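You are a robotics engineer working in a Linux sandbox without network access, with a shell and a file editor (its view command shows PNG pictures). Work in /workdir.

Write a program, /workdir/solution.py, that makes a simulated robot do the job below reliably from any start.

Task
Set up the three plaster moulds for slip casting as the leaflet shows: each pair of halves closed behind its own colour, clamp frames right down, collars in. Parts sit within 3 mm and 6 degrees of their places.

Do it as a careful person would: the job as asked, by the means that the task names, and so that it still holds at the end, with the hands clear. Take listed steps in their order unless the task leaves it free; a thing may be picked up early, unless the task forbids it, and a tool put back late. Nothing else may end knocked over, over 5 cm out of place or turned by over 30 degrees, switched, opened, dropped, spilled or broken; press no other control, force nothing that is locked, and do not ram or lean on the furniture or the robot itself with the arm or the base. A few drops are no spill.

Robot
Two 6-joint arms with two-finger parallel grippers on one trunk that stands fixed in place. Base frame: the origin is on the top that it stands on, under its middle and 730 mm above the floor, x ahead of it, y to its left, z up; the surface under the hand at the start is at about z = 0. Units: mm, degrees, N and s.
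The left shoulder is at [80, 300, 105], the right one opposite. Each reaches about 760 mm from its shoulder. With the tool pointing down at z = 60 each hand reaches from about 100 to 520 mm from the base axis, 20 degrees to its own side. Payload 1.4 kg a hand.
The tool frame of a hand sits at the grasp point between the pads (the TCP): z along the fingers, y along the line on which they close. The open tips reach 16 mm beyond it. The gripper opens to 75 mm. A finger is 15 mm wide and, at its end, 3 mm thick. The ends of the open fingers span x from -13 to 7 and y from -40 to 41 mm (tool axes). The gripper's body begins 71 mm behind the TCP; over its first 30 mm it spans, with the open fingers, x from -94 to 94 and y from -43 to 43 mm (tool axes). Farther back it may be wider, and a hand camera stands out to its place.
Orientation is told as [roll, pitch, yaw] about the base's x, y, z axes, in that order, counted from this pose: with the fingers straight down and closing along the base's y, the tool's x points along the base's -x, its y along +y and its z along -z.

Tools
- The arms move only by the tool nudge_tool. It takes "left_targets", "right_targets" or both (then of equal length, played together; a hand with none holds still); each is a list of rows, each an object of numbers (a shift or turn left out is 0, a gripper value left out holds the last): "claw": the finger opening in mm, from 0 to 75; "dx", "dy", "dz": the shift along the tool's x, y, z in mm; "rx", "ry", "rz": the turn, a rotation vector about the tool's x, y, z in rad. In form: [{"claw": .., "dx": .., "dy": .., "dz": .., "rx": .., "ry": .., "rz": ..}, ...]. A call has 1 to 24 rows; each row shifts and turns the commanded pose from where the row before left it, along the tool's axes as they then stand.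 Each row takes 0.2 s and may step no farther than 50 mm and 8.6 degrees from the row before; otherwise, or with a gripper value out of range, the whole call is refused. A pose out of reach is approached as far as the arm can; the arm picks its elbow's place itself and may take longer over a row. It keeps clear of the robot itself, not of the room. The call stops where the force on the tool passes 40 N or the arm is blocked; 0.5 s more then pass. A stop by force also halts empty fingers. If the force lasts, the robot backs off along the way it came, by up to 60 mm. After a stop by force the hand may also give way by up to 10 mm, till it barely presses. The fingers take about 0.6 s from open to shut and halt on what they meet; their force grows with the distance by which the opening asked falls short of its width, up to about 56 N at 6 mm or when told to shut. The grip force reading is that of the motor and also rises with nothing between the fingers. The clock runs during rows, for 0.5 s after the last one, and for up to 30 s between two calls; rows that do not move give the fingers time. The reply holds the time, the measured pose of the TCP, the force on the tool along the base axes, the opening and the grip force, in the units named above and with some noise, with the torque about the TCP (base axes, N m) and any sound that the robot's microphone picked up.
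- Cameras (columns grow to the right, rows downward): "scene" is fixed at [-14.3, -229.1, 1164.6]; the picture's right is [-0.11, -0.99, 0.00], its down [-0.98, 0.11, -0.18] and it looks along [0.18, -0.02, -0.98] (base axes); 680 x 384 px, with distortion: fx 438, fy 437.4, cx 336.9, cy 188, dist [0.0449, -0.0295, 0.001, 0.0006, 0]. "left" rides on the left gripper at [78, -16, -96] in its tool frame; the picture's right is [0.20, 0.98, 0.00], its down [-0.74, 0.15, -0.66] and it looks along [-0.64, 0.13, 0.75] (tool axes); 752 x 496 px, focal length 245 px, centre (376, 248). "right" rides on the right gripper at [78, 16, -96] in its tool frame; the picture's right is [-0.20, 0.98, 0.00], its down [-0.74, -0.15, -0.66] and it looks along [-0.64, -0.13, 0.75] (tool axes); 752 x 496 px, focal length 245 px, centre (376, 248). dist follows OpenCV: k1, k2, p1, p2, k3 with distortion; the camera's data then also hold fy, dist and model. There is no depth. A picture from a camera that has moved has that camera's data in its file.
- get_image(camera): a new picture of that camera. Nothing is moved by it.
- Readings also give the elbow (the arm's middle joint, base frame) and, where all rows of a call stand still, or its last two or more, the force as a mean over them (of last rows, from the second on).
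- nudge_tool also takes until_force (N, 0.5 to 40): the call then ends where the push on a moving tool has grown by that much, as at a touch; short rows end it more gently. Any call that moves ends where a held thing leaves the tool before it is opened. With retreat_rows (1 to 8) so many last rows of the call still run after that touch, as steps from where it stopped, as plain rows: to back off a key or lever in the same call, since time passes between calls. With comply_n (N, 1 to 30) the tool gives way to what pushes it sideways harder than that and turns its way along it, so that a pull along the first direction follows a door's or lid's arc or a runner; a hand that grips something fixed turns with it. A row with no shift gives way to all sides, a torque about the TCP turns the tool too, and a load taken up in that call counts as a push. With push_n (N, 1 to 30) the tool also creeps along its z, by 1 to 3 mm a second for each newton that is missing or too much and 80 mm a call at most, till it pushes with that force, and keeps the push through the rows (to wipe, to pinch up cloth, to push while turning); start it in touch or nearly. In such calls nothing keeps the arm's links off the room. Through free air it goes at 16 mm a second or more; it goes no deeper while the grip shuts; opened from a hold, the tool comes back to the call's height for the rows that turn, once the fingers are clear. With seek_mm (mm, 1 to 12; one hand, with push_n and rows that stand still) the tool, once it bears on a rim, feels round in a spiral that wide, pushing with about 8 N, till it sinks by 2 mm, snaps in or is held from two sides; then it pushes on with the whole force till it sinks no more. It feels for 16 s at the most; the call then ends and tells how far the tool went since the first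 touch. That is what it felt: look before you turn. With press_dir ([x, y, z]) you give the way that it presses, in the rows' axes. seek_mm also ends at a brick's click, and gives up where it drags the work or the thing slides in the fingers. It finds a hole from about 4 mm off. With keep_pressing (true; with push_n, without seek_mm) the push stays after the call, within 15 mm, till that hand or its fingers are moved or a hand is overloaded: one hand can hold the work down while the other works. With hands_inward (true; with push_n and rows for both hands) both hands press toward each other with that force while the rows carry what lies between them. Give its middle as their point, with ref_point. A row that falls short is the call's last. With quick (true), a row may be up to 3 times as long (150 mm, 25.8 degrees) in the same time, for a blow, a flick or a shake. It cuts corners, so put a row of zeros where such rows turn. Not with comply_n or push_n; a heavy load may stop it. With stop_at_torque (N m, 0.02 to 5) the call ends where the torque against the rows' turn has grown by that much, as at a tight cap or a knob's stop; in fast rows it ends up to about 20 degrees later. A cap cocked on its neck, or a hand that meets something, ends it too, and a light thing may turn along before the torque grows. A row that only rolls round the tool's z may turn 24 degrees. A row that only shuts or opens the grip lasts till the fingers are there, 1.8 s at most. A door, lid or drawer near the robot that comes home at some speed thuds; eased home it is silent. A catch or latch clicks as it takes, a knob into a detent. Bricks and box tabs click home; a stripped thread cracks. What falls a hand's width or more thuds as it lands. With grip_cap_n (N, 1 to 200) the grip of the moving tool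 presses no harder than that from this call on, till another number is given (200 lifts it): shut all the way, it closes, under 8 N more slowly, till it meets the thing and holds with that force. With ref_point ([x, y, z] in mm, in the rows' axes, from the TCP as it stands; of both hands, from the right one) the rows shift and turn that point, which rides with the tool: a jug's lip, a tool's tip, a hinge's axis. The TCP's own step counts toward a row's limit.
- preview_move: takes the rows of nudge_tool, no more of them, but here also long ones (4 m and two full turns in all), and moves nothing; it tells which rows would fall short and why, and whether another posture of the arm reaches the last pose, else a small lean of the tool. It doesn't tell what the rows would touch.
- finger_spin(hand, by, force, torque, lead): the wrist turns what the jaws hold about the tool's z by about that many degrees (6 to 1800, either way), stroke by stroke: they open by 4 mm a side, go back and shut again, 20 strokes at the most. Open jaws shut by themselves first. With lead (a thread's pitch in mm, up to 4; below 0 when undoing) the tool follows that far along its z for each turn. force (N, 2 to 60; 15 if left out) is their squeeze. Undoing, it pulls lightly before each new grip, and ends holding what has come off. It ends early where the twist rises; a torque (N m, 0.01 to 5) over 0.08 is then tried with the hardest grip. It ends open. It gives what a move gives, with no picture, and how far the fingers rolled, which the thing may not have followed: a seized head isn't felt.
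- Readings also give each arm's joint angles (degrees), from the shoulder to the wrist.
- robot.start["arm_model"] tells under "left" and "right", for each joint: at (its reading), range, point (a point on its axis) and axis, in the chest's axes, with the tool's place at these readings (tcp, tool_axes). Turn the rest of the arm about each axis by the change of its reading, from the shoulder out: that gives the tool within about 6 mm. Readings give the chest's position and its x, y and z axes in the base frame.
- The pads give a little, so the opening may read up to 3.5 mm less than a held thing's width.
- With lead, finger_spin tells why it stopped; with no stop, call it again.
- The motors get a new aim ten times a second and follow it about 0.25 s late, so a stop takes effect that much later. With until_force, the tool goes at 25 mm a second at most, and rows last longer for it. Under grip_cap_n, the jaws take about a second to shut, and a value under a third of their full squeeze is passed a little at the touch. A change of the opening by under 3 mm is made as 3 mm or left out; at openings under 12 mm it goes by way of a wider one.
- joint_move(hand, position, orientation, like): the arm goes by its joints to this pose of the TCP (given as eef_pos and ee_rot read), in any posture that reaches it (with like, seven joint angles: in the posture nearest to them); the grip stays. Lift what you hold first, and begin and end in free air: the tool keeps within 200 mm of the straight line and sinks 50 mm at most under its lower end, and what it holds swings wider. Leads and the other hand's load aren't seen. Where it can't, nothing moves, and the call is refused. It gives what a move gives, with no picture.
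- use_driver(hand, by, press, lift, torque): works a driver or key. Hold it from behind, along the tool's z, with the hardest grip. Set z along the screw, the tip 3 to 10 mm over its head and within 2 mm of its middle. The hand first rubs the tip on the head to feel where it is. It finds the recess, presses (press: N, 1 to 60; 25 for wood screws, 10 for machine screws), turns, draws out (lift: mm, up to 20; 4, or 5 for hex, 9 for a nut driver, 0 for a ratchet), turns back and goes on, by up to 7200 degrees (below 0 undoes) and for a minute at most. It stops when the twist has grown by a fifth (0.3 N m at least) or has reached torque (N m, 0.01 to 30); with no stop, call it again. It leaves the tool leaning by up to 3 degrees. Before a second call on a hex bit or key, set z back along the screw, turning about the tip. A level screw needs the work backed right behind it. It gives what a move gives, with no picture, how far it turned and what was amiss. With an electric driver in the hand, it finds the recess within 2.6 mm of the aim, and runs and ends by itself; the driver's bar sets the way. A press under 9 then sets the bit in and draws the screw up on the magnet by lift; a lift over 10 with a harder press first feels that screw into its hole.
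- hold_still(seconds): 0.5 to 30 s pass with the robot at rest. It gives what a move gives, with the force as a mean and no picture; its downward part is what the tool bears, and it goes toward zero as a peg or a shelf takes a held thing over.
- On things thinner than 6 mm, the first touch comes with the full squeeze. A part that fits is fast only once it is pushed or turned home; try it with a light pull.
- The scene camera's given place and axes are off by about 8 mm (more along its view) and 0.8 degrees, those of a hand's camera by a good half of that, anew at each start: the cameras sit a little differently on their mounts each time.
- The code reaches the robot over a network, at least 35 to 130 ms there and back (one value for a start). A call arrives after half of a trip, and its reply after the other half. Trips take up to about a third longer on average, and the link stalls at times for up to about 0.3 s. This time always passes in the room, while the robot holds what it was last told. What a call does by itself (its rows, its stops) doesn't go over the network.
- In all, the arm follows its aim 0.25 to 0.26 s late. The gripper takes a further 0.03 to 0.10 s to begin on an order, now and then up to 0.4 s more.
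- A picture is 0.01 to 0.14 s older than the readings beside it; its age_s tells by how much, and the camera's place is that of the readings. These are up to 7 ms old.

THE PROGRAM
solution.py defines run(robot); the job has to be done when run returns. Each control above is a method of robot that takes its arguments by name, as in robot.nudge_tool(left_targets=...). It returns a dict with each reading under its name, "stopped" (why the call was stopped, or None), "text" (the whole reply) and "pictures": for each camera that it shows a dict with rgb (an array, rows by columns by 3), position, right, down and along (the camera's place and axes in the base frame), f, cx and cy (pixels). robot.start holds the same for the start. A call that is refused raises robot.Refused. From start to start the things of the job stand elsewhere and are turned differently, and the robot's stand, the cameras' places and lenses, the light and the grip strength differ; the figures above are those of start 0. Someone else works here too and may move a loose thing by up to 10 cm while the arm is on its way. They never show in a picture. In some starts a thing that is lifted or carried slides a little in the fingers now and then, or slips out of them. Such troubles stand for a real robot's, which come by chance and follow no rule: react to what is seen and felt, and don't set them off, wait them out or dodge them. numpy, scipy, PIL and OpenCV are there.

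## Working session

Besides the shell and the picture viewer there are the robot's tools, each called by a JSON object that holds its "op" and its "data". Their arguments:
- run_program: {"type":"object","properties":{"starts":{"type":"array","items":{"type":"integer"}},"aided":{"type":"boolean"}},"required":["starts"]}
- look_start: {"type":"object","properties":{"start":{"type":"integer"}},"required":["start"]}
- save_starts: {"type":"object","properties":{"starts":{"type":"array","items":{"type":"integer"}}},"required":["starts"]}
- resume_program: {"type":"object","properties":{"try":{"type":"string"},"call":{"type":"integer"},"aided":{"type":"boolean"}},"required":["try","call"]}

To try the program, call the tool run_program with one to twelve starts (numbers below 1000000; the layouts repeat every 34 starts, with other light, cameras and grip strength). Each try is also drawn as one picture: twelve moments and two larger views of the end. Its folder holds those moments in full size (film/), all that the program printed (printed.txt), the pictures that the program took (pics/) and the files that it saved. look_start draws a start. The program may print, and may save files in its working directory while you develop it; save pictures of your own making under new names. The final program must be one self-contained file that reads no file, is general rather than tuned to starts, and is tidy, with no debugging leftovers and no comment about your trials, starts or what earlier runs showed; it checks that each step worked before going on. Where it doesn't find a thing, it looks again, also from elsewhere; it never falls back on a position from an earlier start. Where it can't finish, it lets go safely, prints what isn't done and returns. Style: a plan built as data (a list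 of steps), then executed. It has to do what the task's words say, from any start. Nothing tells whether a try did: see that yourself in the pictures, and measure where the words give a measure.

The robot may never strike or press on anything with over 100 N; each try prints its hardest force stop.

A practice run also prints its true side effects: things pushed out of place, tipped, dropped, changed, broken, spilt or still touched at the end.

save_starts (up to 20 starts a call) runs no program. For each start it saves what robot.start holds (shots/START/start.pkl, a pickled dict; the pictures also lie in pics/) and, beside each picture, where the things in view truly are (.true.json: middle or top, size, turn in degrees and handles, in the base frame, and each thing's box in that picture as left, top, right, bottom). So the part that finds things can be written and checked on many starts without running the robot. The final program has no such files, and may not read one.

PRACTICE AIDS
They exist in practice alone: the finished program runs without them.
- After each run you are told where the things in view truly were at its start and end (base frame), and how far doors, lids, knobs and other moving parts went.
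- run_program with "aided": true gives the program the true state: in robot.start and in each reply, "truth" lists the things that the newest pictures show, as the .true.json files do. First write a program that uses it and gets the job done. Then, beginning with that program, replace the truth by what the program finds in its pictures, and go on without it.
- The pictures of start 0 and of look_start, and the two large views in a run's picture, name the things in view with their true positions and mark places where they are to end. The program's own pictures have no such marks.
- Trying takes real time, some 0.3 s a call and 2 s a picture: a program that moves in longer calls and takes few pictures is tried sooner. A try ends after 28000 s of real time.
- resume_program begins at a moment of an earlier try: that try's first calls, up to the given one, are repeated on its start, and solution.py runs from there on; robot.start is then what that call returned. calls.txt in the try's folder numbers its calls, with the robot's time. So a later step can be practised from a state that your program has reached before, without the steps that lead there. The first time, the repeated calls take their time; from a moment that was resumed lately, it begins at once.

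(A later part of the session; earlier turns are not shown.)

```bash
cd /workdir && cat src/f_find.py
```

```text
# ---------------------------------------------------------------- finding things

CELL = 4.0
CORNER, EXTENT = np.array([-80.0, -840.0]), np.array([200, 420])
GRID = CORNER + CELL * np.moveaxis(np.indices(EXTENT), 0, -1)


def robot_solids(linkage, q):
    """Solids around an arm's links."""
    points = linkage.chain(q)[0]
    knots = np.vstack([np.linspace(a, b, 4, endpoint=False) for a, b in zip(points, points[1:])] + [points[-1]])
    ball = drum([(22, -38), (42, -14), (42, 14), (22, 38)], 8)
    return [np.vstack([a + ball, b + ball]) for a, b in zip(knots, knots[1:])]


def base_solids(linkage):
    return [linkage.base + drum([(46, 0), (46, 130)]), linkage.base + box((-38, 38), (-102, 102), (0, 5))]


MAST = [drum([(22, z)]) - X * (z - 100) / 4.5 for z in range(100, 500, 50)]
TRUNK = [drum([(52, 0), (52, 40), (36, 115)])] + [np.vstack(pair) for pair in zip(MAST, MAST[1:])]


class View(Picture):
    """A hand camera's picture, with the state that the robot was in."""

    def __init__(self, arm, data, others=()):
        super().__init__(data)
        self.hand, self.linkage, self.mount, self.q, self.lash = arm.hand, arm.linkage, arm.mount, arm.q, arm.lash
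        self.free = ~self.painted(gripper_solids(arm.opening), inv(self.mount), 3)
        for other in others:
            self.free &= ~self.painted(robot_solids(other.linkage, other.q), inv(self.camera), 4)
            self.free &= ~self.painted(gripper_solids(other.opening), inv(self.camera) @ other.linkage.tool(other.q), 12)
        self.unexplained = self.free.copy()
        red, green, blue = np.moveaxis(np.log(self.smooth + 6), 2, 0)
        light = self.smooth.max(2)
        shade = np.clip((250 - light) / 150, 0, 1)
        a, b = green - red + 0.15 * shade, blue - green + 0.22 * shade
        self.colours = {"white": (a > -0.15) & (a < 0.1) & (b > -0.2) & (b < 0.08) & (light > 60),
                        "dark": (a > -0.05) & (a < 0.2) & (b > -0.03) & (b < 0.25) & (light < 125),
                        "orange": (a < -0.38) & (b < -0.5), "red": (a < -0.4) & (b > -0.5) & (a - b < -0.12),
                        "green": (a > 0.03) & (a - b > 0.4), "blue": (a > 0.05) & (b > 0.15) & (a + b > 0.3),
                        "brown": (a < -0.15) & (a > -0.4) & (b < -0.08) & (a - b < 0.08),
                        "wood": (a > -0.32) & (b < -0.2) & (a - b > 0.11)}

    def from_above(self, image, height):
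        """The image as it lies on a level plane, over the grid."""
        back = inv(self.camera)
        plane = np.column_stack([back[:3, 1] * CELL, back[:3, 0] * CELL, apply(back, [*CORNER, height])])
        lens = np.array([[self.f, 0, self.middle[0]], [0, self.f, self.middle[1]], [0, 0, 1]])
        warped = cv2.warpPerspective(image.astype(np.uint8), lens @ plane, tuple(EXTENT[::-1].tolist()),
                                     flags=cv2.INTER_NEAREST | cv2.WARP_INVERSE_MAP)
        return warped * (GRID @ back[2, :2] + back[2, 2] * height + back[2, 3] > 20)

    def likeness(self, shape, fit, hiders=()):
        """How well edges and colours speak for a fit; about 1 for a plain view of the right thing."""
        open_ = self.free.copy()
        for other, seen in hiders:
            if norm(apply(seen, other.centre)) < norm(apply(fit.seen, shape.centre)):
                open_ &= ~self.painted(other.corners, seen)
        body, score = self.painted(shape.corners, fit.seen) & open_, 0.0
        for colour, corners, face in shape.patches:
            if (fit.seen[:3, :3] @ face) @ unit(apply(fit.seen, corners[0])) < -0.15:
                mark = self.painted([corners], fit.seen) & open_
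                score += 16 * ((mark & self.colours[colour]).sum() - 0.35 * mark.sum())
                body &= ~self.painted([corners], fit.seen, 1)
        score += (body & self.colours[shape.colour]).sum() - 0.3 * body.sum()
        if shape.colour == "white":
            score -= 10 * sum((body & self.colours[colour]).sum() for colour in POCKETS)
        size = 42 if shape.colour == "white" else shape.radius
        area = (apply(fit.seen, shape.centre)[2] / self.f) ** 2 / (3 * size ** 2)
        return score * area + (fit.support - 0.5) * fit.length * shape.spacing / (4 * size)


def votes(views, image, height):
    """Over the grid: the share of the views, the near ones first, in which the image is set; and their weight."""
    total = weight = 0
    for view in views:
        nearness = 1 / (1 + (((GRID - view.camera[:2, 3]) ** 2).sum(2) / 280 ** 2) ** 2)
        total = total + nearness * view.from_above(image(view) & view.unexplained, height)
        weight = weight + nearness * view.from_above(view.unexplained, height)
    return (total / (weight + 0.15)).astype(np.float32), weight


def find_board(views):
    """A first guess of the board's pose."""
    share = votes(views, lambda v: v.colours["brown"], BOARD)[0] - votes(views, lambda v: v.colours["wood"], BOARD)[0]
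    size = np.ptp(BOARD_SHAPE.outline[:, :2], axis=0) / CELL
    sums = cv2.blur(share, tuple(size[::-1].astype(int).tolist()), borderType=cv2.BORDER_CONSTANT)
    return pose([*GRID.reshape(-1, 2)[sums.argmax()], 0])


def fit_board(view, seen, doubt):
    """Lays the board over the brown in a picture, then onto its edges."""
    rows, columns = np.nonzero(view.free[::9, ::9] & (view.colours["brown"] | view.colours["wood"])[::9, ::9])
    rays, signs = view.rays(9.0 * np.column_stack([columns, rows])), view.colours["brown"][9 * rows, 9 * columns] - 0.5
    chance, stiffness, half = np.random.default_rng(0), np.linalg.inv(doubt), BOARD_SHAPE.outline.max(0)[:2]

    def worth(step):
        back = inv(stepped(seen, step))
        ways = rays @ back[:3, :3].T
        hits = back[:2, 3] + ways[:, :2] * (back[2, 3] - BOARD) / np.maximum(-ways[:, 2:], 1e-6)
        return signs @ np.clip(0.5 + (half - np.abs(hits)).min(1) / 8, 0, 1) - step @ stiffness @ step / 2

    middle, scatter = np.zeros(6), doubt
    for _ in range(7):
        best = np.array(sorted(chance.multivariate_normal(middle, scatter, 120), key=worth)[-15:])
        middle, scatter = best.mean(0), 0.8 * np.cov(best.T) + 0.2 * scatter
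    return fit_shape(view, BOARD_SHAPE, stepped(seen, middle), (seen, stiffness / 2), reaches=(6, 4, 3, 2, 2))


def in_front(view, shape, place, things):
    """Those of the things that may hide a part of the shape, with their poses in the camera."""
    back = inv(view.camera)
    aim = apply(back @ place, shape.centre)
    hiders = []
    for thing in things:
        other = apply(back, thing.centre)
        gap = norm(other - aim * np.clip(other @ aim / (aim @ aim), 0, 1))
        if thing.shape is not BOARD_SHAPE and not thing.lost and gap < shape.radius + thing.shape.radius:
            hiders.append((thing.shape, back @ thing.pose))
    return hiders


def resting(shape, up, yaw, anchor=None):
    """The pose of a shape that rests on the plane z = 0, one of its axes up and its anchor over the origin."""
    turn = rot(Z * yaw) @ aligning(up, Z)
    middle = turn @ (shape.centre if anchor is None else anchor)
    return pose([-middle[0], -middle[1], -(shape.outline @ turn[2]).min()], turn)


def on_board(board, points):
    """How far inside the board's outline the points lie."""
    return (BOARD_SHAPE.outline.max(0)[:2] - np.abs(apply(inv(board), points)[..., :2])).min(-1)


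def grounds(board, spot):
    """The planes that a thing may rest on at a spot: the board, the table, or the slope across the board's edge."""
    depth = on_board(board, spot)
    planes = [pose([*spot[:2], BOARD * (depth > -10)])]
    if -40 < depth < 10:
        inward = np.array([on_board(board, spot + way) - depth for way in (X, Y, Z)])
        planes.append(pose([*spot[:2], min(BOARD, BOARD + 0.2 * depth)], rot(np.cross(unit(inward), Z) * 0.2)))
    return planes


def clearest(views, spot, radius):
    """The views in the order of how well they show a place."""
    def worth(view):
        there = apply(inv(view.camera), spot + drum([(radius, -10), (radius, 20)], 8))
        return (view.shows(view.pixels(there)) & (there[:, 2] > 20)).mean() ** 3 / max(180, norm(there.mean(0))) \
            * (norm(there.mean(0)) < 520)
    return sorted((view for view in views if worth(view) > 1 / 1400), key=worth, reverse=True)


@dataclass
class Guess:
    shape: Shape
    pose: np.ndarray
    doubt: np.ndarray
    scores: list = field(default_factory=list)

    def weigh(self, view, things):
        """Fits the guess to one more view."""
        seen, axes = inv(view.camera) @ self.pose, in_axes(view.camera)
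        own, hiders = axes @ self.doubt @ axes.T, in_front(view, self.shape, self.pose, things)
        blur = spread(2 + norm(seen[:3, 3]) / 100, 1.5)
        fit = track(view, self.shape, seen, own + blur, hiders)
        self.scores.append(view.likeness(self.shape, fit, hiders))
        if fit.support > 0.5:
            gain = own @ np.linalg.inv(np.eye(6) + fit.info @ (own + blur))
            self.pose = stepped(self.pose, axes.T @ gain @ (fit.pull - fit.info @ offset(fit.seen, seen)))
            self.doubt = axes.T @ (own - gain @ fit.info @ own) @ axes

    @property
    def score(self):
        lowest = apply(self.pose, self.shape.outline)[:, 2].min()
        return sum(self.scores) / (len(self.scores) + 0.5) - max(0, abs(lowest - BOARD / 2) - 9) / 20

    def overlaps(self, things):
        inner = apply(self.pose, self.shape.centre + 0.6 * (self.shape.outline - self.shape.centre))
        return any((apply(inv(t.pose), inner) @ planes[:, :3].T + planes[:, 3]).max(1).min() < -3
                   for t in things if not t.lost and t.shape is not BOARD_SHAPE for planes in t.shape.planes)


def identify(everything, spot, colour, shapes, board, things):
    """The likeliest thing at a spot where a colour shows: every way to lie is tried, the best in several views."""
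    views = clearest(everything, spot, 35)
    doubt, tried = spread((7, 7, 5), 3 if BED_SHAPE in shapes else 6), []
    for view in views[:2]:
        back, near, starts = inv(view.camera), in_front(view, FOOT_SHAPE, pose(spot), things), []
        reach = 4 + 26 * view.f / max(100, apply(back, spot)[2])
        for shape, ground in itertools.product(shapes, grounds(board, spot)[:1 if BED_SHAPE in shapes else 2]):
            anchor = next((corners.mean(0) for name, corners, _ in shape.patches if name == colour), None)
            for up in shape.ups[:1 if anchor is not None else None]:
                span = 360 / len(shape.twins) if up[2] > 0.99 else 360
                tries = [view.slide(shape, back @ ground @ resting(shape, up, yaw * DEG, anchor), reach, near)
                         for yaw in np.arange(0, span, 4 if shape is BED_SHAPE else 12)]
                scores = np.array([score for score, _ in tries])
                peaks = np.flatnonzero((scores >= np.roll(scores, 1)) & (scores >= np.roll(scores, -1)))
                for rank, i in enumerate(peaks[np.argsort(-scores[peaks])][:3]):
                    head_start = 0.1 * (rank == 0 and up[2] > 0.99)
                    starts.append((scores[i] + head_start, Guess(shape, view.camera @ tries[i][1], doubt)))
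        for _, guess in sorted(starts, key=lambda start: -start[0])[:16]:
            guess.weigh(view, things)
            tried.append(guess)
    for count in (8, 3):
        tried = sorted((g for g in tried if not g.overlaps(things)), key=lambda g: -g.score)[:count]
        if tried:
            views = clearest(everything, apply(tried[0].pose, tried[0].shape.centre), 35)[:5]
        for guess in tried:
            guess.scores, guess.doubt = [], doubt / 2
            for view in views:
                guess.weigh(view, things)
    return sorted(tried, key=lambda g: -g.score)


# What gives a thing away: a colour at a height, the size of its blot, the least share of the views, and the shapes.
CLUES = [("green", 24, 7, 0.1, [BED_SHAPE]), ("blue", 24, 7, 0.1, [BED_SHAPE]),
         *((colour, HEIGHTS[colour] + 6, 7, 0.07, [shape]) for colour, shape in HALF_SHAPES.items()),
         ("white", 24, 12, 0.25, [FOOT_SHAPE, *HALF_SHAPES.values()]),
         ("orange", 17, 20, 0.08, [FRAME_SHAPE]), ("dark", 22, 11, 0.25, [COLLAR_SHAPE])]
WANTED = {BED_SHAPE: 1, FOOT_SHAPE: 3, FRAME_SHAPE: 3, COLLAR_SHAPE: 3, **dict.fromkeys(HALF_SHAPES.values(), 2)}
SURE, POSSIBLE = 0.55, 0.4


class Sight:
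    """Takes pictures, finds things in them and keeps the world up to date."""

    def __init__(self, robot, world):
        self.robot, self.world = robot, world
        self.board = self.leaflet = None
        self.cloth = np.zeros(EXTENT, np.float32)
        self.fixtures = TRUNK + [solid for arm in world.arms for solid in base_solids(arm.linkage)]

    def snap(self, arm):
        view = View(arm, self.robot.get_image(camera=arm.hand)["pictures"][arm.hand],
                    [other for other in self.world.arms if other is not arm])
        view.camera = self.world.camera(view)
        note_view(view)  #DEV
        return view

    def settle(self, views):
        """Finds the board and the leaflet, and by the board the errors of the arms."""
        world = self.world
        self.board = world.add(BOARD_SHAPE, find_board(views), spread((25, 25, 0.1), (0.05, 0.05, 2)))
        for view in views:
            world.advance(view)
            seen, _, doubt = world.sight(view, self.board)
            fit = fit_board(view, seen, doubt)
            if fit.support > 0.5 and fit.length > 20:
                world.observe(view, self.board, fit)
        for view in views:
            self.follow(view)
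        guess = Guess(LEAFLET_SHAPE, self.board.pose @ pose(175 * X), spread((12, 25, 3), (0.3, 3, 1)))
        for view in clearest(views, apply(guess.pose, LEAFLET_SHAPE.centre), 60)[:8]:
            guess.weigh(view, [])
        self.leaflet = world.add(LEAFLET_SHAPE, guess.pose, spread(1, 0.1))

    def follow(self, view, first=(), hiders=()):
        """Fits the known things to a view; gives the fits of those that should show in it."""
        world, fits = self.world, {}
        world.advance(view)
        view.camera = world.camera(view)
        for thing in sorted(world.things, key=lambda t: (t not in first, t.shape.radius < 100,
                                                         norm(t.centre - view.camera[:3, 3]))):
            if thing.lost or thing is self.leaflet or norm(thing.centre - view.camera[:3, 3]) > 380 + thing.shape.radius:
                continue
            seen, _, doubt = world.sight(view, thing)
            near = [*in_front(view, thing.shape, thing.pose, set(world.things) - {thing}), *hiders]
            if view.edges(thing.shape, seen, near)[3].sum() < 25:
                continue
            fits[thing] = fit = track(view, thing.shape, seen, doubt, near)
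            if fit.support > 0.6:
                world.observe(view, thing, fit)
                view.camera, thing.misses = world.camera(view), 0
            elif fit.support < 0.35 and fit.length * thing.shape.spacing > 4 * thing.shape.radius:
                thing.misses += 1
        log_view(view, fits, hiders)  #DEV
        return fits

    def seeds(self, views, colour, height, size, least):
        """Spots where the views agree on a colour that no known thing accounts for, the clearest first."""
        share = cv2.GaussianBlur(votes(views, lambda v: v.colours[colour], height)[0], (0, 0), size / CELL)
        peaks = (share == cv2.dilate(share, np.ones((11, 11), np.uint8))) & (share > least)
        spots = np.column_stack([GRID[peaks], np.full(peaks.sum(), height)])[np.argsort(-share[peaks])]
        behind = apply(inv(self.leaflet.pose), spots)
        return spots[(spots[:, 0] > -45) & (spots[:, 0] < 640) & (on_board(self.board.pose, spots) > -260)
                     & ((behind[:, 0] < -5) | (np.abs(behind[:, 1]) > 235))]

    def account(self, views, things):
        for view in views:
            back = inv(view.camera)
            view.unexplained = view.free & ~view.painted(
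                self.fixtures + [apply(t.pose, corners) for t in things for corners in t.shape.corners
                                 if t is not self.board and not t.lost], back, 3)

    def discover(self, views, wanted):
        """Guesses for the things that are wanted (a count for each shape), the surest first."""
        found = []
        for *clue, shapes in CLUES:
            shapes, tried = [shape for shape in shapes if wanted.get(shape)], []
            for _ in range(24 if len(shapes) > 1 else 9):
                if all(sum(g.shape is shape and g.score > SURE for g in found) >= wanted[shape] for shape in shapes):
                    break
                things = self.world.things + [Thing(guess.shape, guess.pose, None) for guess in found]
                self.account(views, things)
                spot = next((s for s in self.seeds(views, *clue) if all(norm(s - t) > 20 for t in tried)), None)
                if spot is None:
                    break
                best = identify(views, spot, clue[0], shapes, self.board.pose, things)[:1]
                if best and best[0].score > (POSSIBLE if clue[0] not in POCKETS else SURE):
                    found += best
                else:
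                    tried.append(spot)
        return sorted(found, key=lambda g: -g.score)

    def missing(self):
        counts = {shape: count - sum(t.shape is shape and not t.lost for t in self.world.things)
                  for shape, count in WANTED.items()}
        return {shape: count for shape, count in counts.items() if count}

    def seat(self, shape, place):
        """The pose and its doubt; a thing that lies level on the board or on the table is set down on it."""
        up = max(shape.ups, key=lambda axis: place[2, :3] @ axis)
        level = pose(place[:3, 3], aligning(place[:3, :3] @ up, Z) @ place[:3, :3])
        corners = apply(level, shape.outline)
        lowest = corners[:, 2].min()
        depths = on_board(self.board.pose, corners[corners[:, 2] < lowest + 1])
        if angle(place[:3, :3] @ up, Z) * shape.radius < 4.5 + 2 * (shape is COLLAR_SHAPE) and (
                depths.mean() > 6 or depths.max() < -3):
            ground = BOARD * (depths.mean() > 0)
            if abs(lowest - ground) < 8:
                return shifted(level, (ground - lowest) * Z), spread((6, 6, 0.4), (0.3, 0.3, 3))
        return place, spread((6, 6, 5), 3)

    def take_stock(self, views):
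        """Looks for what is missing in the views, and enters what it finds in the world."""
        world, found = self.world, []
        for guess in self.discover(views, self.missing()):
            if guess.shape in self.missing():
                lost = [thing for thing in world.things if thing.lost and thing.shape is guess.shape]
                found.append(min(lost, key=lambda t: norm(t.pose[:3, 3] - guess.pose[:3, 3])) if lost
                             else world.add(guess.shape, guess.pose, guess.doubt))
                world.put(found[-1], guess.pose, guess.doubt)
        for _ in range(2 if found else 0):
            for thing in found:
                world.put(thing, *self.seat(thing.shape, thing.pose))
            for view in views:
                self.follow(view)

    def clutter(self, views):
        """Over the grid, the height of the red cloth that lies about, carved from its outlines."""
        self.account(views, self.world.things)
        blots = {}
        for view in views:
            red = view.colours["red"] & view.unexplained
            warm = cv2.morphologyEx((red | view.colours["orange"] & view.unexplained).astype(np.uint8),
                                    cv2.MORPH_CLOSE, np.ones((7, 7), np.uint8))
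            count, labels = cv2.connectedComponents(warm)
            blots[view] = np.zeros_like(warm)
            for label in np.flatnonzero(np.bincount(labels[red], minlength=count) > 400):
                cv2.fillConvexPoly(blots[view], cv2.convexHull(np.argwhere((labels == label) & red)[:, ::-1]), 1)
        heights = np.zeros(EXTENT, np.float32)
        for height in range(10, 170, 10):
            share, weight = votes(views, lambda v: blots[v] > 0, height)
            heights[(share * (weight + 0.15) > 0.7 * weight) & (weight > 0.15) & (heights == height - 10)] = height
        heights = cv2.morphologyEx(heights, cv2.MORPH_OPEN, disc(3))
        count, labels = cv2.connectedComponents((heights > 0).astype(np.uint8))
        heap = (np.bincount(labels[heights > 70], minlength=count) > 60)[labels] & (heights > 0)
        return heap * np.minimum(heights, 30 + 2.5 * CELL * cv2.distanceTransform(heap.astype(np.uint8), cv2.DIST_L2, 5))
```

```bash
cd /workdir && cat src/g_plan.py src/h_steps.py
```

```text
# ---------------------------------------------------------------- grips, obstacles and routes

BITE = np.array([0, 0, 10.0])     # the point between the fingertips that a grip is aimed by (tool axes)
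SLACK = 15                        # how much wider than the thing the fingers open


def surface(solids, spacing):
    """Points that cover the surfaces of convex solids."""
    points = []
    for corners in solids:
        for a, b, c in corners[ConvexHull(corners).simplices]:
            count = math.ceil(2 * max(norm(a - b), norm(a - c), norm(b - c)) / spacing)
            i, j = np.triu_indices(count + 1)
            points.append(a + np.outer(i / count, b - a) + np.outer(1 - j / count, c - a))
    points = np.vstack([*solids, *points])
    firsts = np.unique(np.round(points / spacing), axis=0, return_index=True)[1]
    return np.unique(np.vstack([*solids, points[firsts]]), axis=0)


@functools.cache
def hand_points(opening):
    """Points on the fingers, the gripper's body, its motor and its camera (tool axes)."""
    solids = gripper_solids(opening)
    body = [box((-88, 11), (-48, 48), (-106, -68)), box((8, 93), (-30, 30), (-125, -81)),
            drum([(36, -215), (36, -106)], 8) - 45 * X]
    return np.vstack([surface(solids[0:10:5], 5), surface(solids[1:5] + solids[6:10], 13), surface(body, 20)])


@functools.cache
def shape_points(shape):
    return surface(shape.corners, 9)


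@dataclass
class Grip:
    pose: np.ndarray          # the tool in the thing's axes
    width: float
    cost: float


def grip_at(point, lean, flip, width, cost=0.0):
    """The fingers close along the thing's y; the hand leans from its z toward its x."""
    turn = turns(1, lean * DEG) @ TOOL_DOWN @ turns(2, flip * math.pi)
    return Grip(pose(np.asarray(point, float) - turn @ BITE, turn), width, cost)


@functools.cache
def grips(shape):
    if shape in HALF_SHAPES.values():
        height, found = shape.outline[:, 2].max(), []
        step = height - SHOULDER
        for lean, flip in itertools.product(range(-130, 131, 10), (0, 1)):
            if abs(lean) <= 50:
                found += [grip_at((x, 0, step - 8), lean, flip, 56, cost) for x, cost in ((-14, 0), (-19, 0.2))]
            if abs(lean) >= 40:
                found.append(grip_at((-14 + 3 * np.sign(lean), 0, step - 9), lean, flip, 56, 0.1))
            if 50 <= abs(lean) <= 60:
                found.append(grip_at((-12.5 + np.sign(lean), 0, height - 10), lean, flip, 50, 0.6))
        return found
    width, heights = {FOOT_SHAPE: (56, (15, 18)), FRAME_SHAPE: (58, (9.5, 13)), COLLAR_SHAPE: (42, (17, 20))}[shape]
    return [grip_at((0, 0, height + abs(lean) / 12), lean, 0, width, cost)
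            for lean in range(-40, 41, 10) for height, cost in zip(heights, (0, 0.8))]


def overhang(grip, shape, below):
    """How far the fingers stand out over a half's parting face, below some height."""
    points = apply(grip.pose, hand_points(grip.width))
    return points[points[:, 2] < below, 0].max(initial=-99)


def raster(solids, step, heights):
    """Raises a height map to the tops of convex solids."""
    for corners in solids:
        planes = ConvexHull(corners).equations
        low = np.maximum((corners.min(0)[:2] - CORNER) // step, 0).astype(int)
        high = np.minimum((corners.max(0)[:2] - CORNER) // step + 2, heights.shape).astype(int)
        if (high > low).all():
            cells = CORNER + step * (low + np.moveaxis(np.indices(high - low), 0, -1))
            slope = np.where(np.abs(planes[:, 2]) < 1e-4, 1e-4, planes[:, 2])
            levels = -(cells @ planes[:, :2].T + planes[:, 3] - 0.5) / slope
            top, bottom = levels[..., slope > 0].min(-1), levels[..., slope < 0].max(-1)
            patch = heights[low[0]:high[0], low[1]:high[1]]
            np.maximum(patch, np.where(top >= bottom, top, 0), out=patch)
    return heights


class Terrain:
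    """Height maps of what the hand has to keep clear of, each with a wider margin than the one before."""
    STEP, MARGINS, COSTS = 2.0, (2, 6, 12), (np.inf, 3.0, 0.6, 0.0)

    def __init__(self, sight, without=(), resting_arm=None):
        def heights(solids):
            return raster(solids, self.STEP, np.zeros(EXTENT * int(CELL / self.STEP), np.float32))

        def placed(things):
            return [apply(thing.pose, corners) for thing in things for corners in thing.shape.corners]

        things = [thing for thing in sight.world.things if thing not in without and not thing.lost]
        floors = [thing for thing in things if thing.shape in (BOARD_SHAPE, BED_SHAPE)]
        self.floor = heights(placed(floors) + [base_solids(arm.linkage)[1] for arm in sight.world.arms])
        self.parts = heights(placed(set(things) - set(floors) - {sight.leaflet}))
        fixed = placed([sight.leaflet]) + TRUNK + [base_solids(arm.linkage)[0] for arm in sight.world.arms]
        if resting_arm:
            fixed += robot_solids(resting_arm.linkage, resting_arm.q)
            fixed.append(apply(sight.world.tool(resting_arm), box((-95, 95), (-65, 65), (-130, 16))))
        fixed = grown(heights(fixed), 4)
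        cloth = cv2.resize(sight.cloth, self.floor.shape[::-1], interpolation=cv2.INTER_NEAREST)
        self.maps = []
        for margin in self.MARGINS:
            solid = np.maximum(grown(np.maximum(self.parts, fixed), margin // 2), grown(cloth, min(6, 2 * margin - 12)))
            self.maps.append(np.maximum(grown(self.floor, 1) + 0.5 + margin / 8, solid + margin * (solid > 0)))
        self.wide = grown(self.maps[0], 18)

    def at(self, heights, points):
        cells = np.clip((points[..., :2] - CORNER) / self.STEP + 0.5, 0, np.array(heights.shape) - 1).astype(int)
        return heights[cells[..., 0], cells[..., 1]]

    def cost(self, tools, points):
        """For each pose of the tool, the cost of how near the points (tool axes) come to anything."""
        there = points @ tools[:, :3, :3].transpose(0, 2, 1) + tools[:, None, :3, 3]
        return np.take(self.COSTS, sum((there[..., 2] > self.at(heights, there)).all(1) for heights in self.maps))

    def spares_arm(self, linkage, postures):
        """Whether the forearm stays clear in each posture."""
        points = linkage.chain(postures)[0]
        there = np.linspace(points[:, 1], points[:, 2], 7, axis=1)
        return (there[..., 2] - 38 > self.at(self.wide, there)).all(1)


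def grown(heights, cells):
    return cv2.dilate(heights, disc(cells)) if cells >= 0 else cv2.erode(heights, disc(-cells))


def upward(tools):
    """The way that comes nearest to straight up and still runs along the pads."""
    closing = tools[..., :3, 1]
    return unit(Z - closing * closing[..., 2:])


def raised(tools, by):
    higher = tools.copy()
    higher[..., :3, 3] += upward(tools) * by
    return higher


HAND_BOUNDS = np.vstack([box((-92, -45, 7), (-63, 63), (-72, 16)), box((100,), (-25, 0, 25), (-85,))])


def crowding(arm, tools):
    """The cost of poses that come close to the arm's own stand, or to poses that did not work out."""
    x, y, z = np.moveaxis(HAND_BOUNDS @ tools[:, :3, :3].transpose(0, 2, 1) + tools[:, None, :3, 3]
                          - arm.linkage.base, -1, 0)
    cost = 4.0 * ((np.hypot(x, y) < 75) & (z < 170) | (np.abs(x) < 50) & (np.abs(y) < 115) & (z < 65)).any(1)
    for tool, penalty in arm.shunned:
        alike = (tools[:, :3, :3] * tool[:3, :3]).sum((1, 2)) > 1 + 2 * math.cos(13 * DEG)
        cost += np.where(alike & (np.linalg.norm(tools[:, :3, 3] - tool[:3, 3], axis=1) < 15), penalty, 0)
    return cost


def reach_cost(world, arm, tools, rise):
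    """How awkward it is for an arm to take these poses and to rise from them."""
    offsets, _, stand = world.errors[arm.hand][:3]
    back = pose(arm.linkage.base) @ inv(stepped(pose(arm.linkage.base), stand))
    low, high = (arm.linkage.solve(back @ t) - offsets for t in (tools, raised(tools, rise)))
    room = np.minimum(arm.linkage.room(low), arm.linkage.room(high) + 2 * DEG) / DEG
    with np.errstate(invalid="ignore"):
        cost = (1 + tools[..., 2, 2]) * 5 + np.maximum(0, 12 - room) / 6 + np.maximum(0, 2 - low[..., 2] / (20 * DEG))
        return np.where(room > 4, cost + crowding(arm, tools), np.inf)


@dataclass
class Move:
    """One pick and the placement that follows it."""
    arm: Arm
    grip: Grip
    twin: np.ndarray          # which of the thing's like sides the grip is counted from
    pick: np.ndarray          # the tool in the thing's axes as the fingers close
    goal: np.ndarray          # where the thing ends, counted from that side
    final: bool
    cost: float


class Router:
    """Finds the cheapest chain of grips that takes a thing to a goal, setting it down on the way if need be."""
    RELAY = 4.0
    SLANTS = (0, -10, 10, -20, 20)     # the fingers may meet a far thing askew; it turns as they close

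    def __init__(self, sight, thing):
        self.sight, self.world, self.thing, self.shape = sight, sight.world, thing, thing.shape
        self.terrain, self.grips = Terrain(sight, [thing]), grips(thing.shape)
        self.twins = thing.shape.twins[::2 if len(thing.shape.twins) > 4 else 1]
        self.sides = self.twins[:, None] @ np.array([grip.pose for grip in self.grips])
        self.rise = 30 + self.shape.radius / 2
        slants = [pose(BITE) @ pose(turn=turns(0, slant * DEG)) @ pose(-BITE) for slant in self.SLANTS]
        self.picks = np.concatenate([self.sides @ slant for slant in slants])
        points = apply(thing.pose, shape_points(thing.shape))
        sunk = np.clip((self.terrain.at(self.terrain.floor, points) - points[:, 2]).max() - 0.5, 0, 8)
        self.first = self.costs(shifted(thing.pose, sunk * Z), self.terrain, self.picks)
        self.first += np.repeat(np.abs(self.SLANTS) / 4, len(self.twins))[:, None]
        self.stops = None

    def reach(self, places, sides):
        """Costs by place, arm, side and grip, as far as the arms' reach goes."""
        tools = places[:, None, None] @ sides
        own = np.array([grip.cost for grip in self.grips])
        costs = np.full((len(places), 2) + sides.shape[:2], np.inf)
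        for i, arm in enumerate(self.world.arms):
            near = (tools[..., 2, 2] < -0.45) & (np.linalg.norm(tools[..., :3, 3] - arm.linkage.base, axis=-1) < 640)
            costs[:, i][near] = reach_cost(self.world, arm, tools[near], self.rise)
        return costs + own / 2

    def costs(self, place, terrain, sides=None):
        """Costs by arm, side and grip of holding the thing at a place."""
        sides = self.sides if sides is None else sides
        costs = self.reach(place[None], sides)[0]
        for g in np.flatnonzero(np.isfinite(costs).any((0, 1))):
            tools, points = place @ sides[:, g], hand_points(self.grips[g].width + SLACK)
            costs[:, :, g] += np.maximum(terrain.cost(tools, points), terrain.cost(raised(tools, 25), points))
        for i, arm in enumerate(self.world.arms):
            open_ = np.isfinite(costs[i])
            postures = np.nan_to_num(arm.linkage.solve(place @ sides[open_]))
            costs[i][open_] += np.where(terrain.spares_arm(arm.linkage, postures), 0, np.inf)
        return costs

    def lay_out_stops(self):
        """Poses in which the thing could be set down on free, level ground."""
        terrain, board = self.terrain, self.sight.board.pose
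        spots = np.column_stack([GRID[::7, ::7].reshape(-1, 2), np.zeros(GRID[::7, ::7].size // 2)])
        depth, size = on_board(board, spots), self.shape.radius
        spots[:, 2] = BOARD * (depth > 0)
        free = terrain.at(grown(np.maximum(terrain.floor, terrain.maps[0] - 2), int(size / 2) + 6), spots) < spots[:, 2] + 1.5
        spots = spots[free & (np.abs(depth) > size) & (depth > -130) & (spots[:, 0] > 90)]
        ups = self.shape.ups[:1]
        if self.shape in HALF_SHAPES.values():
            ups += [up for up in self.shape.ups[1:] if self.thing.pose[2, :3] @ up > 0.7]
        turned = [resting(self.shape, up, yaw * DEG) for up in ups for yaw in range(0, 360 // len(self.twins), 20)]
        self.stops = np.array([shifted(place, spot) for spot in spots for place in turned]).reshape(-1, 4, 4)
        self.detours = np.linalg.norm(self.stops[:, :2, 3] - self.thing.pose[:2, 3], axis=1) / 1000
        self.table = self.reach(self.stops, self.sides).min(2).reshape(len(self.stops), -1)
        for first in range(len(turned)):
            tools = turned[first] @ self.sides[0]
            low = [(hand_points(g.width) @ t[2, :3]).min() + t[2, 3] < 0.8 for g, t in zip(self.grips, tools)]
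            self.table[first::len(turned), np.tile(low, 2)] = np.inf
        self.checked = {}

    def route(self, goal, last):
        """The first move of the cheapest chain; last holds the costs of ending at the goal."""
        start, end = self.first.min(1).ravel(), last.min(1).ravel()
        if not (np.isfinite(start).any() and np.isfinite(end).any()):
            return None
        chain, cost = [int((start + end).argmin())], (start + end).min()
        if cost > start.min() + end.min() + self.RELAY:
            if self.stops is None:
                self.lay_out_stops()
            chain, cost = self.search(start, end)
        if not np.isfinite(cost):
            return None
        i, g = divmod(chain[0], len(self.grips))
        place, costs = (goal, last) if len(chain) == 1 else (self.stops[chain[1]], self.checked[chain[1]])
        side = self.first[i, :, g].argmin()
        return Move(self.world.arms[i], self.grips[g], self.twins[side % len(self.twins)], self.picks[side, g],
                    place @ self.twins[costs[i, :, g].argmin()], len(chain) == 1, float(cost))

    def search(self, start, end):
        """The cheapest chain of grips and stops; a stop is checked for obstacles once a chain passes it."""
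        while True:
            holds, rests = [start], []
            for _ in range(3 if len(self.stops) else 0):
                rests.append((holds[-1] + self.table).min(1) + self.detours + self.RELAY)
                holds.append((rests[-1][:, None] + self.table).min(0))
            totals = np.array(holds) + end
            count, grip = np.unravel_index(totals.argmin(), totals.shape)
            chain = [int(grip)]
            for level in reversed(range(count)):
                stop = int((rests[level] + self.table[:, chain[0]]).argmin())
                chain = [int((holds[level] + self.table[stop]).argmin()), stop] + chain
            fresh = set(chain[1::2]) - set(self.checked)
            if not fresh or not np.isfinite(totals.min()):
                return chain, totals.min()
            for stop in fresh:
                self.checked[stop] = self.costs(self.stops[stop], self.terrain)
                self.table[stop] = self.checked[stop].min(1).ravel()


def aloft(linkage, q, height, inward=1.0):
    """A posture like q, but with the hand at least so high; it leans outward as far as that needs."""
    tool, swing = linkage.tool(q), turns(2, q[0])
    place = tool[:3, 3] + Z * max(0, height - tool[2, 3])
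    out = (place - linkage.base) @ swing[:, 0]
    tries = [pose(place - swing[:, 0] * (out - min(out, max(170, out * inward)) + nearer),
                  rot(-swing[:, 1] * lean * DEG) @ tool[:3, :3])
             for nearer in (0, 40, 80, 130) for lean in (0, 5, 10, 15, 20, 25, 30, 40)]
    postures = linkage.solve(np.array(tries))
    return postures[np.argmax(linkage.room(postures) > 3 * DEG)]


def transit(world, terrain, arm, goal, points, lowest=0):
    """Postures that lead to the goal posture, as low as is safe for the points (tool axes); None if there are none."""
    linkage, error = arm.linkage, inv(arm.linkage.tool(arm.link)) @ world.tool(arm)
    best = np.inf, None
    heights = [height for height in (0, 70, 95, 120, 145, 170, 200, 230, 270) if height >= lowest]
    for inward, height in itertools.product((1.0, 0.6), heights):
        path = [aloft(linkage, q, height, inward) for q in (arm.link, goal) if height] + [goal]
        if inward < 1:
            path = [aloft(linkage, arm.link, height), *path[:-1], aloft(linkage, goal, height), goal]
        knots = [arm.link, *path]
        postures = np.vstack([np.linspace(a, b, 2 + int(np.abs(b - a).max() / (3 * DEG))) for a, b in zip(knots, knots[1:])])
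        if (linkage.room(postures) > 0).all() and terrain.spares_arm(linkage, postures).all():
            tools = linkage.tool(postures) @ error
            ends = np.minimum(*(np.linalg.norm(tools[:, :3, 3] - tools[i, :3, 3], axis=1) for i in (0, -1)))
            tools[:, 2, 3] -= np.clip(ends / 4 - 2, -2, 12)
            costs = terrain.cost(tools, points)
            cost = np.where(ends < 25, np.minimum(costs, 0.1 * np.isfinite(costs) + 2 * np.isinf(costs)), costs).max()
            if cost < best[0]:
                best = cost, path
            if cost <= 0.1:
                break
    return best[1]


def lookout(linkage, swing, out, height, lean, roll):
    """A posture high over the table; swing and roll count toward the arm's own side."""
    side = np.sign(linkage.base[1])
    turn = turns(2, side * swing * DEG)
    q = linkage.solve(pose(linkage.base + turn @ (out, 0, height), turn @ turns(1, -lean * DEG) @ TOOL_DOWN))
    return np.r_[q[:5], side * roll * DEG]


def viewpoints(world, terrain, spot, count, arms):
    """Arms and postures from which a hand camera sees a spot well, each from another side."""
    options = []
    for arm in arms:
        family = np.array([lookout(arm.linkage, swing, out, *level, roll) for swing, out, level, roll in itertools.product(
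            range(-105, 106, 15), (170, 230, 290, 350, 410), ((200, 14), (160, 8), (160, 25)), range(-110, 111, 55))])
        family = family[arm.linkage.room(family) > 3 * DEG]
        tools = arm.linkage.tool(family + world.errors[arm.hand][0])
        rays = spot - (tools @ arm.mount)[:, :3, 3]
        own = (rays[:, None] @ tools[:, :3, :3])[:, 0]
        good = (np.abs(np.arctan2(-own[:, 0], own[:, 2]) - 21 * DEG) < 9 * DEG) & (np.abs(own[:, 1]) < 0.4 * own[:, 2])
        if good.any():
            good[good] = (terrain.cost(tools[good] - 15 * np.outer(np.eye(4)[2], np.eye(4)[3]), hand_points(75)) == 0) \
                & terrain.spares_arm(arm.linkage, family[good])
        options += [(arm, q, ray) for q, ray in zip(family[good], rays[good])]
    chosen = []
    while options and len(chosen) < count:
        options.sort(key=lambda o: norm(o[2]) - 250 * min([angle(o[2], c[2]) for c in chosen] + [0.7]))
        chosen.append(options.pop(0))
    return [(arm, q) for arm, q, _ in chosen]


# ---------------------------------------------------------------- the plan

@dataclass(frozen=True)
class Step:
    """One part to be put in its place on the bed."""
    stage: str
    colour: str
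    shape: Shape
    height: float             # of its place over the bed's underside
    fits: tuple = ()          # the earlier stages that it is lined up with
    turned: bool = False
    depth: float = 0.0        # how far it sinks into or over what takes it
    slide: float = 0.0        # how far it is slid along the bed

    @property
    def place(self):
        return pose((POCKETS[self.colour], 0, self.height), turns(2, math.pi * self.turned))

    def __str__(self):
        return f"{self.stage} of the {self.colour} mould"


def leaflet_steps():
    """The leaflet's steps in their order; within each, the three moulds may be served in any order."""
    base, halves = FLOOR + FOOT, ("left half", "right half")
    return [
        [Step("foot", c, FOOT_SHAPE, FLOOR, depth=6) for c in POCKETS],
        [Step("left half", c, HALF_SHAPES[c], base, ("foot",), slide=8) for c in POCKETS],
        [Step("right half", c, HALF_SHAPES[c], base, ("left half",), turned=True, slide=8) for c in POCKETS],
        [Step("frame", c, FRAME_SHAPE, base + HEIGHTS[c] - SHOULDER, halves, depth=SHOULDER) for c in POCKETS],
        [Step("collar", c, COLLAR_SHAPE, base + HEIGHTS[c] - SPIGOT, halves, depth=SPIGOT) for c in POCKETS],
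    ]


def ending(router, step, goal, mould):
    """The costs of each way to hold the part as it goes into its place; mould holds the parts already there."""
    terrain = Terrain(router.sight, [router.thing, *mould])
    costs = np.maximum(*(router.costs(goal @ pose(way), terrain) for way in ((0, 0, 0), (-step.slide, 0, step.depth))))
    top = step.shape.outline[:, 2].max()
    for g, grip in enumerate(router.grips):
        lean = angle(grip.pose[:3, 2], -Z)
        costs[:, :, g] += np.inf if lean > 41 * DEG else (lean / (25 * DEG)) ** 2
        if step.turned:
            beside, above = overhang(grip, step.shape, top - SHOULDER + 1), overhang(grip, step.shape, top)
            costs[:, :, g] += np.inf if beside > -1.5 else 1.0 * (above > -1)
    return costs
```

```bash
cd /workdir && cat src/j_job.py x_dev.py x_short.py lg.sh vw.py t_rel.py
```

```text
# ---------------------------------------------------------------- the job

class Job:
    def __init__(self, robot, stages):
        self.hands, self.stages = Hands(robot), stages
        self.world, self.sight = self.hands.world, self.hands.sight
        self.placed = {}

    @property
    def bed(self):
        return next(thing for thing in self.world.things if thing.shape is BED_SHAPE)

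    def mould(self, colour):
        return [thing for step, thing in self.placed.items() if step.colour == colour]

    def misfit(self, step, thing):
        """How a thing lies against the step's place, in the bed's axes."""
        seen = inv(self.bed.pose) @ thing.pose
        errors = np.array([offset(step.place, seen @ twin) for twin in thing.shape.twins])
        return errors[np.abs(errors[:, 5]).argmin()] * (1, 1, 1, 1, 1, thing.shape is not COLLAR_SHAPE)

    def goal(self, step):
        """The step's place, lined up with the parts that it has to fit."""
        partners = [self.misfit(other, thing) for other, thing in self.placed.items()
                    if other.colour == step.colour and other.stage in step.fits]
        return self.bed.pose @ stepped(step.place, np.mean(partners or [np.zeros(6)], 0) * (1, 1, 0, 0, 0, 1))

    def take_stock(self):
        views = self.hands.survey()
        self.sight.settle(views)
        self.sight.take_stock(views)
        self.sight.cloth = self.sight.clutter(views)
        log_scene(self)  #DEV

    def find_lost(self):
        """Looks again for things that are not where they were: first around that place, then all over the table."""
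        for thing in self.world.things:
            if thing.lost:
                views = []
                for view in self.hands.views_of(np.r_[thing.centre[:2], 20], 6):
                    views.append(view)
                    if len(views) > 2:
                        self.sight.take_stock(views)
                    if not thing.lost:
                        break
        if self.sight.missing():
            self.sight.take_stock(self.hands.survey())
        log_scene(self)  #DEV

    def choose(self, steps):
        """The cheapest next move for any of the steps, with its step and its thing."""
        options = []
        for thing in self.world.things:
            if not thing.lost and thing not in self.placed.values() and any(thing.shape is s.shape for s in steps):
                router = Router(self.sight, thing)
                for step in steps:
                    if step.shape is thing.shape:
                        goal = self.bed.pose @ step.place
                        move = router.route(goal, ending(router, step, goal, self.mould(step.colour)))
                        options += [(move, step, thing)] * (move is not None)
        if not options:
            return None
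        move, step, thing = min(options, key=lambda option: option[0].cost)
        ends = thing.pose @ move.pick, move.goal @ move.grip.pose
        if all(self.hands.permits(move.arm, tool, move.grip.width + SLACK) for tool in ends):
            return move, step, thing
        return self.choose(steps)

    def do(self, move, step, thing):
        hands = self.hands
        log("== DO", step, move.arm.hand, move.final, round(move.cost, 1), thing.centre.round(), round(angle(move.grip.pose[:3, 2], -Z) / DEG))  #DEV
        hands.pick(thing, move)
        if not move.final:
            return hands.set_down(move.goal)
        side, watched = inv(self.bed.pose @ step.place) @ move.goal, [self.bed, *self.mould(step.colour)]
        side = min(thing.shape.twins, key=lambda twin: norm(offset(twin, side)[3:]))
        if step.slide:
            hands.slide_in(lambda: self.goal(step), step.slide, watched)
        else:
            hands.insert(lambda: self.goal(step) @ side, step.depth, watched)
        self.world.loosen([self.bed, *self.placed.values()], spread((0.7, 0.7, 0.05), (0.02, 0.02, 0.3)))
        hands.release(self.bed)
        error = self.misfit(step, thing)
        log("== RESULT", step, show(error))  #DEV
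        if (np.abs(error) > slack(2.2, 2, 3.5, 4)).any():
            raise Trouble(f"the {step} does not sit right")
        self.placed[step] = thing
        seated = self.bed.pose @ stepped(step.place, error * (1, 1, 0, 0, 0, 1))
        self.world.put(thing, seated, spread((0.8, 0.8, 0.2), (0.2, 0.2, 1.2)), self.bed)

    def recover(self):
        if self.hands.load:
            self.hands.release()
        elif self.hands.arm:
            self.hands.let_go(self.hands.arm.opening if self.hands.arm.opening > 20 else 75)
            self.hands.rise(50)

    def run(self):
        self.take_stock()
        troubles = 0
        for stage in self.stages:
            while (steps := [step for step in stage if step not in self.placed]) and troubles < 6:
                try:
                    if self.sight.missing():
                        self.find_lost()
                    choice = self.choose(steps)
                    if choice is None:
                        raise Trouble("nothing can be reached")
                    self.do(*choice)
                except Trouble as trouble:
                    log("== TROUBLE", trouble)  #DEV
                    troubles += 1
                    self.recover()
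        self.hands.use(None)


def run(robot):
    Job(robot, leaflet_steps()).run()
import pickle as _pk, time as _tm, traceback as _tb
_L=dict(f=None,views=[],n=0,scenes=[],drives=[],stages=5)
def show(e): return '['+' '.join('%.1f'%v for v in np.asarray(e)*[1,1,1,57.3,57.3,57.3])+']'
def log(*a):
    if _L['f']: 
        with np.printoptions(precision=2,suppress=True,linewidth=200): print(*['%.2f'%x if isinstance(x,float) else x for x in a],file=_L['f'],flush=True)
def log_drive(paths,count,r):
    import re
    t=' | '.join(l for l in r.get('text','').splitlines() if l.strip() and not re.match(r'(left_|right_|clock|chest|left joints|right joints)',l))
    for a in paths:
        log('  drive',a.hand[0],count,'t%.1f'%r['clock'],'F',np.round(a.force).astype(int),'w%.1f'%a.opening,'behind',(a.behind/DEG).round(1),'h',a.heading.astype(int),t[:400] if t!=_L.get('t') else '');_L['t']=t
        _L['drives'].append(dict(hand=a.hand,q=a.q,behind=a.behind,aim=a.aim.copy(),friction=a.friction.copy(),heading=a.heading,text=r.get('text'),clock=r['clock']))
def note_view(v): v.n=_L['n'];_L['n']+=1
def log_view(v,fits,hiders):
    if not _L['f']: return
    _L['views'].append(dict(n=v.n,hand=v.hand,q=v.q,lash=v.lash,camera=v.camera,mount=v.mount,fits=[(t.shape.name,f.seen,f.support,f.length,inv(v.camera)@t.pose) for t,f in fits.items()],load=[(s.name,T) for s,T in hiders]))
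    if v.n>21: log('look',v.n,' '.join('%s:%d'%(t.shape.name.replace(' half','')[:5],100*f.support) for t,f in list(fits.items())[:7]))
def log_scene(job):
    _L['scenes'].append(dict(things=[(t.shape.name,t.pose) for t in job.world.things if not t.lost],H=job.sight.cloth,errors={k:v.copy() for k,v in job.world.errors.items()}))
    log('== SCENE missing',[s.name for s in job.sight.missing()])
_run=globals().get('run')
def run(robot):
    _L['f']=open('log.txt','w');t0=_tm.process_time()
    try: _run(robot)
    except Exception: log('== CRASH',_tb.format_exc());print('CRASH')
    finally:
        log('== END cpu',_tm.process_time()-t0);_pk.dump(dict(views=_L['views'],scenes=_L['scenes'],drives=_L['drives'],start={k:v for k,v in robot.start.items() if k!='pictures'}),open('log.pkl','wb'))
_steps=leaflet_steps
def leaflet_steps(): return _steps()[:1]
#!/bin/bash
# lg.sh run a b [regex-to-drop]
sed -n "$2,$3p" /workdir/runs/$1*/log.txt | grep -v "${4:-^confirm\|^load}" | sed -e 's/  */ /g' -e 's/\[ /[/g' -e 's/ behind.*h \[[-0-9 ]*\]//' -e 's/0\. /0 /g' -e 's/np.float64//' -e 's/array//g' | cut -c1-${5:-200}
# vw.py run n1,n2,.. [radius|full] [cols] [raw]: overlay of logged fits -> v/a.png
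import sys
exec(open('/workdir/common.py').read())
r=glob.glob(f'/workdir/runs/{sys.argv[1]}*')[0];d=pickle.load(open(r+'/log.pkl','rb'));fs=[f for f in sorted(glob.glob(r+'/pics/*t.png'),key=lambda f:int(os.path.basename(f).split('_')[0])) if not os.path.basename(f).startswith('000')]
names={x.name:x for x in [*WANTED,BOARD_SHAPE]};V={v['n']:v for v in d['views']};ims=[];ns=[int(x) for x in sys.argv[2].split(',')]
R=sys.argv[3] if len(sys.argv)>3 else '110';cols=int(sys.argv[4]) if len(sys.argv)>4 else 2;mode=sys.argv[5] if len(sys.argv)>5 else 'fit'
for n in ns:
    v=V[n];p=Picture(loadpic(fs[n]));items=[(names[f[0]],f[4] if mode=='post' else f[1]) for f in v['fits']]+[(names[a],T) for a,T in v['load']]
    if R=='full': x0,y0,x1,y1=0,0,752,496;sc=1400/cols/752
    else:
        c=p.pixels(apply(inv(v['mount']),[[0,0,22]]))[0];k=int(R);x0,y0=(c-k).astype(int);x1,y1=x0+2*k,y0+2*k;sc=1400/cols/2/k
    im=np.array(Image.fromarray(p.rgb).crop((x0,y0,x1,y1)).resize((round((x1-x0)*sc),round((y1-y0)*sc)),Image.BICUBIC))
    for i,(s,T) in enumerate(items if mode!='raw' else []):
        for q in p.edges(s,T,[it for j,it in enumerate(items) if j!=i and it[0] is not BOARD_SHAPE])[1]:
            cv2.circle(im,tuple(np.round(((q-(x0,y0)+0.5)*sc-0.5)*4).astype(int).tolist()),5 if sc>1.5 else 2,(255,0,255) if i>=len(v['fits']) else (0,255,255),-1,cv2.LINE_AA,2)
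    ims.append(np.ascontiguousarray(im[::-1,::-1]))
sheet(ims,'/workdir/v/a.png',cols,[str(n) for n in ns])
import sys
exec(open('/workdir/common.py').read())
r=glob.glob(f'/workdir/runs/{sys.argv[1]}*')[0];d=pickle.load(open(r+'/log.pkl','rb'));a,b=map(int,sys.argv[2].split('-'))
for v in d['views']:
    if a<=v['n']<=b:
        for f in v['fits']:
            if f[0]=='bed':
                sq=lambda T:min((offset(np.eye(4),T@t) for t in FOOT_SHAPE.twins),key=lambda e:abs(e[5]))
                print(v['n'],'fit-post',show(offset(np.eye(4),inv(f[4])@f[1])),[('fit',show(sq(inv(f[1])@T)),'post',show(sq(inv(f[4])@T))) for _,T in v['load']], 'cam',(inv(f[1])[:3,3]).round())
```

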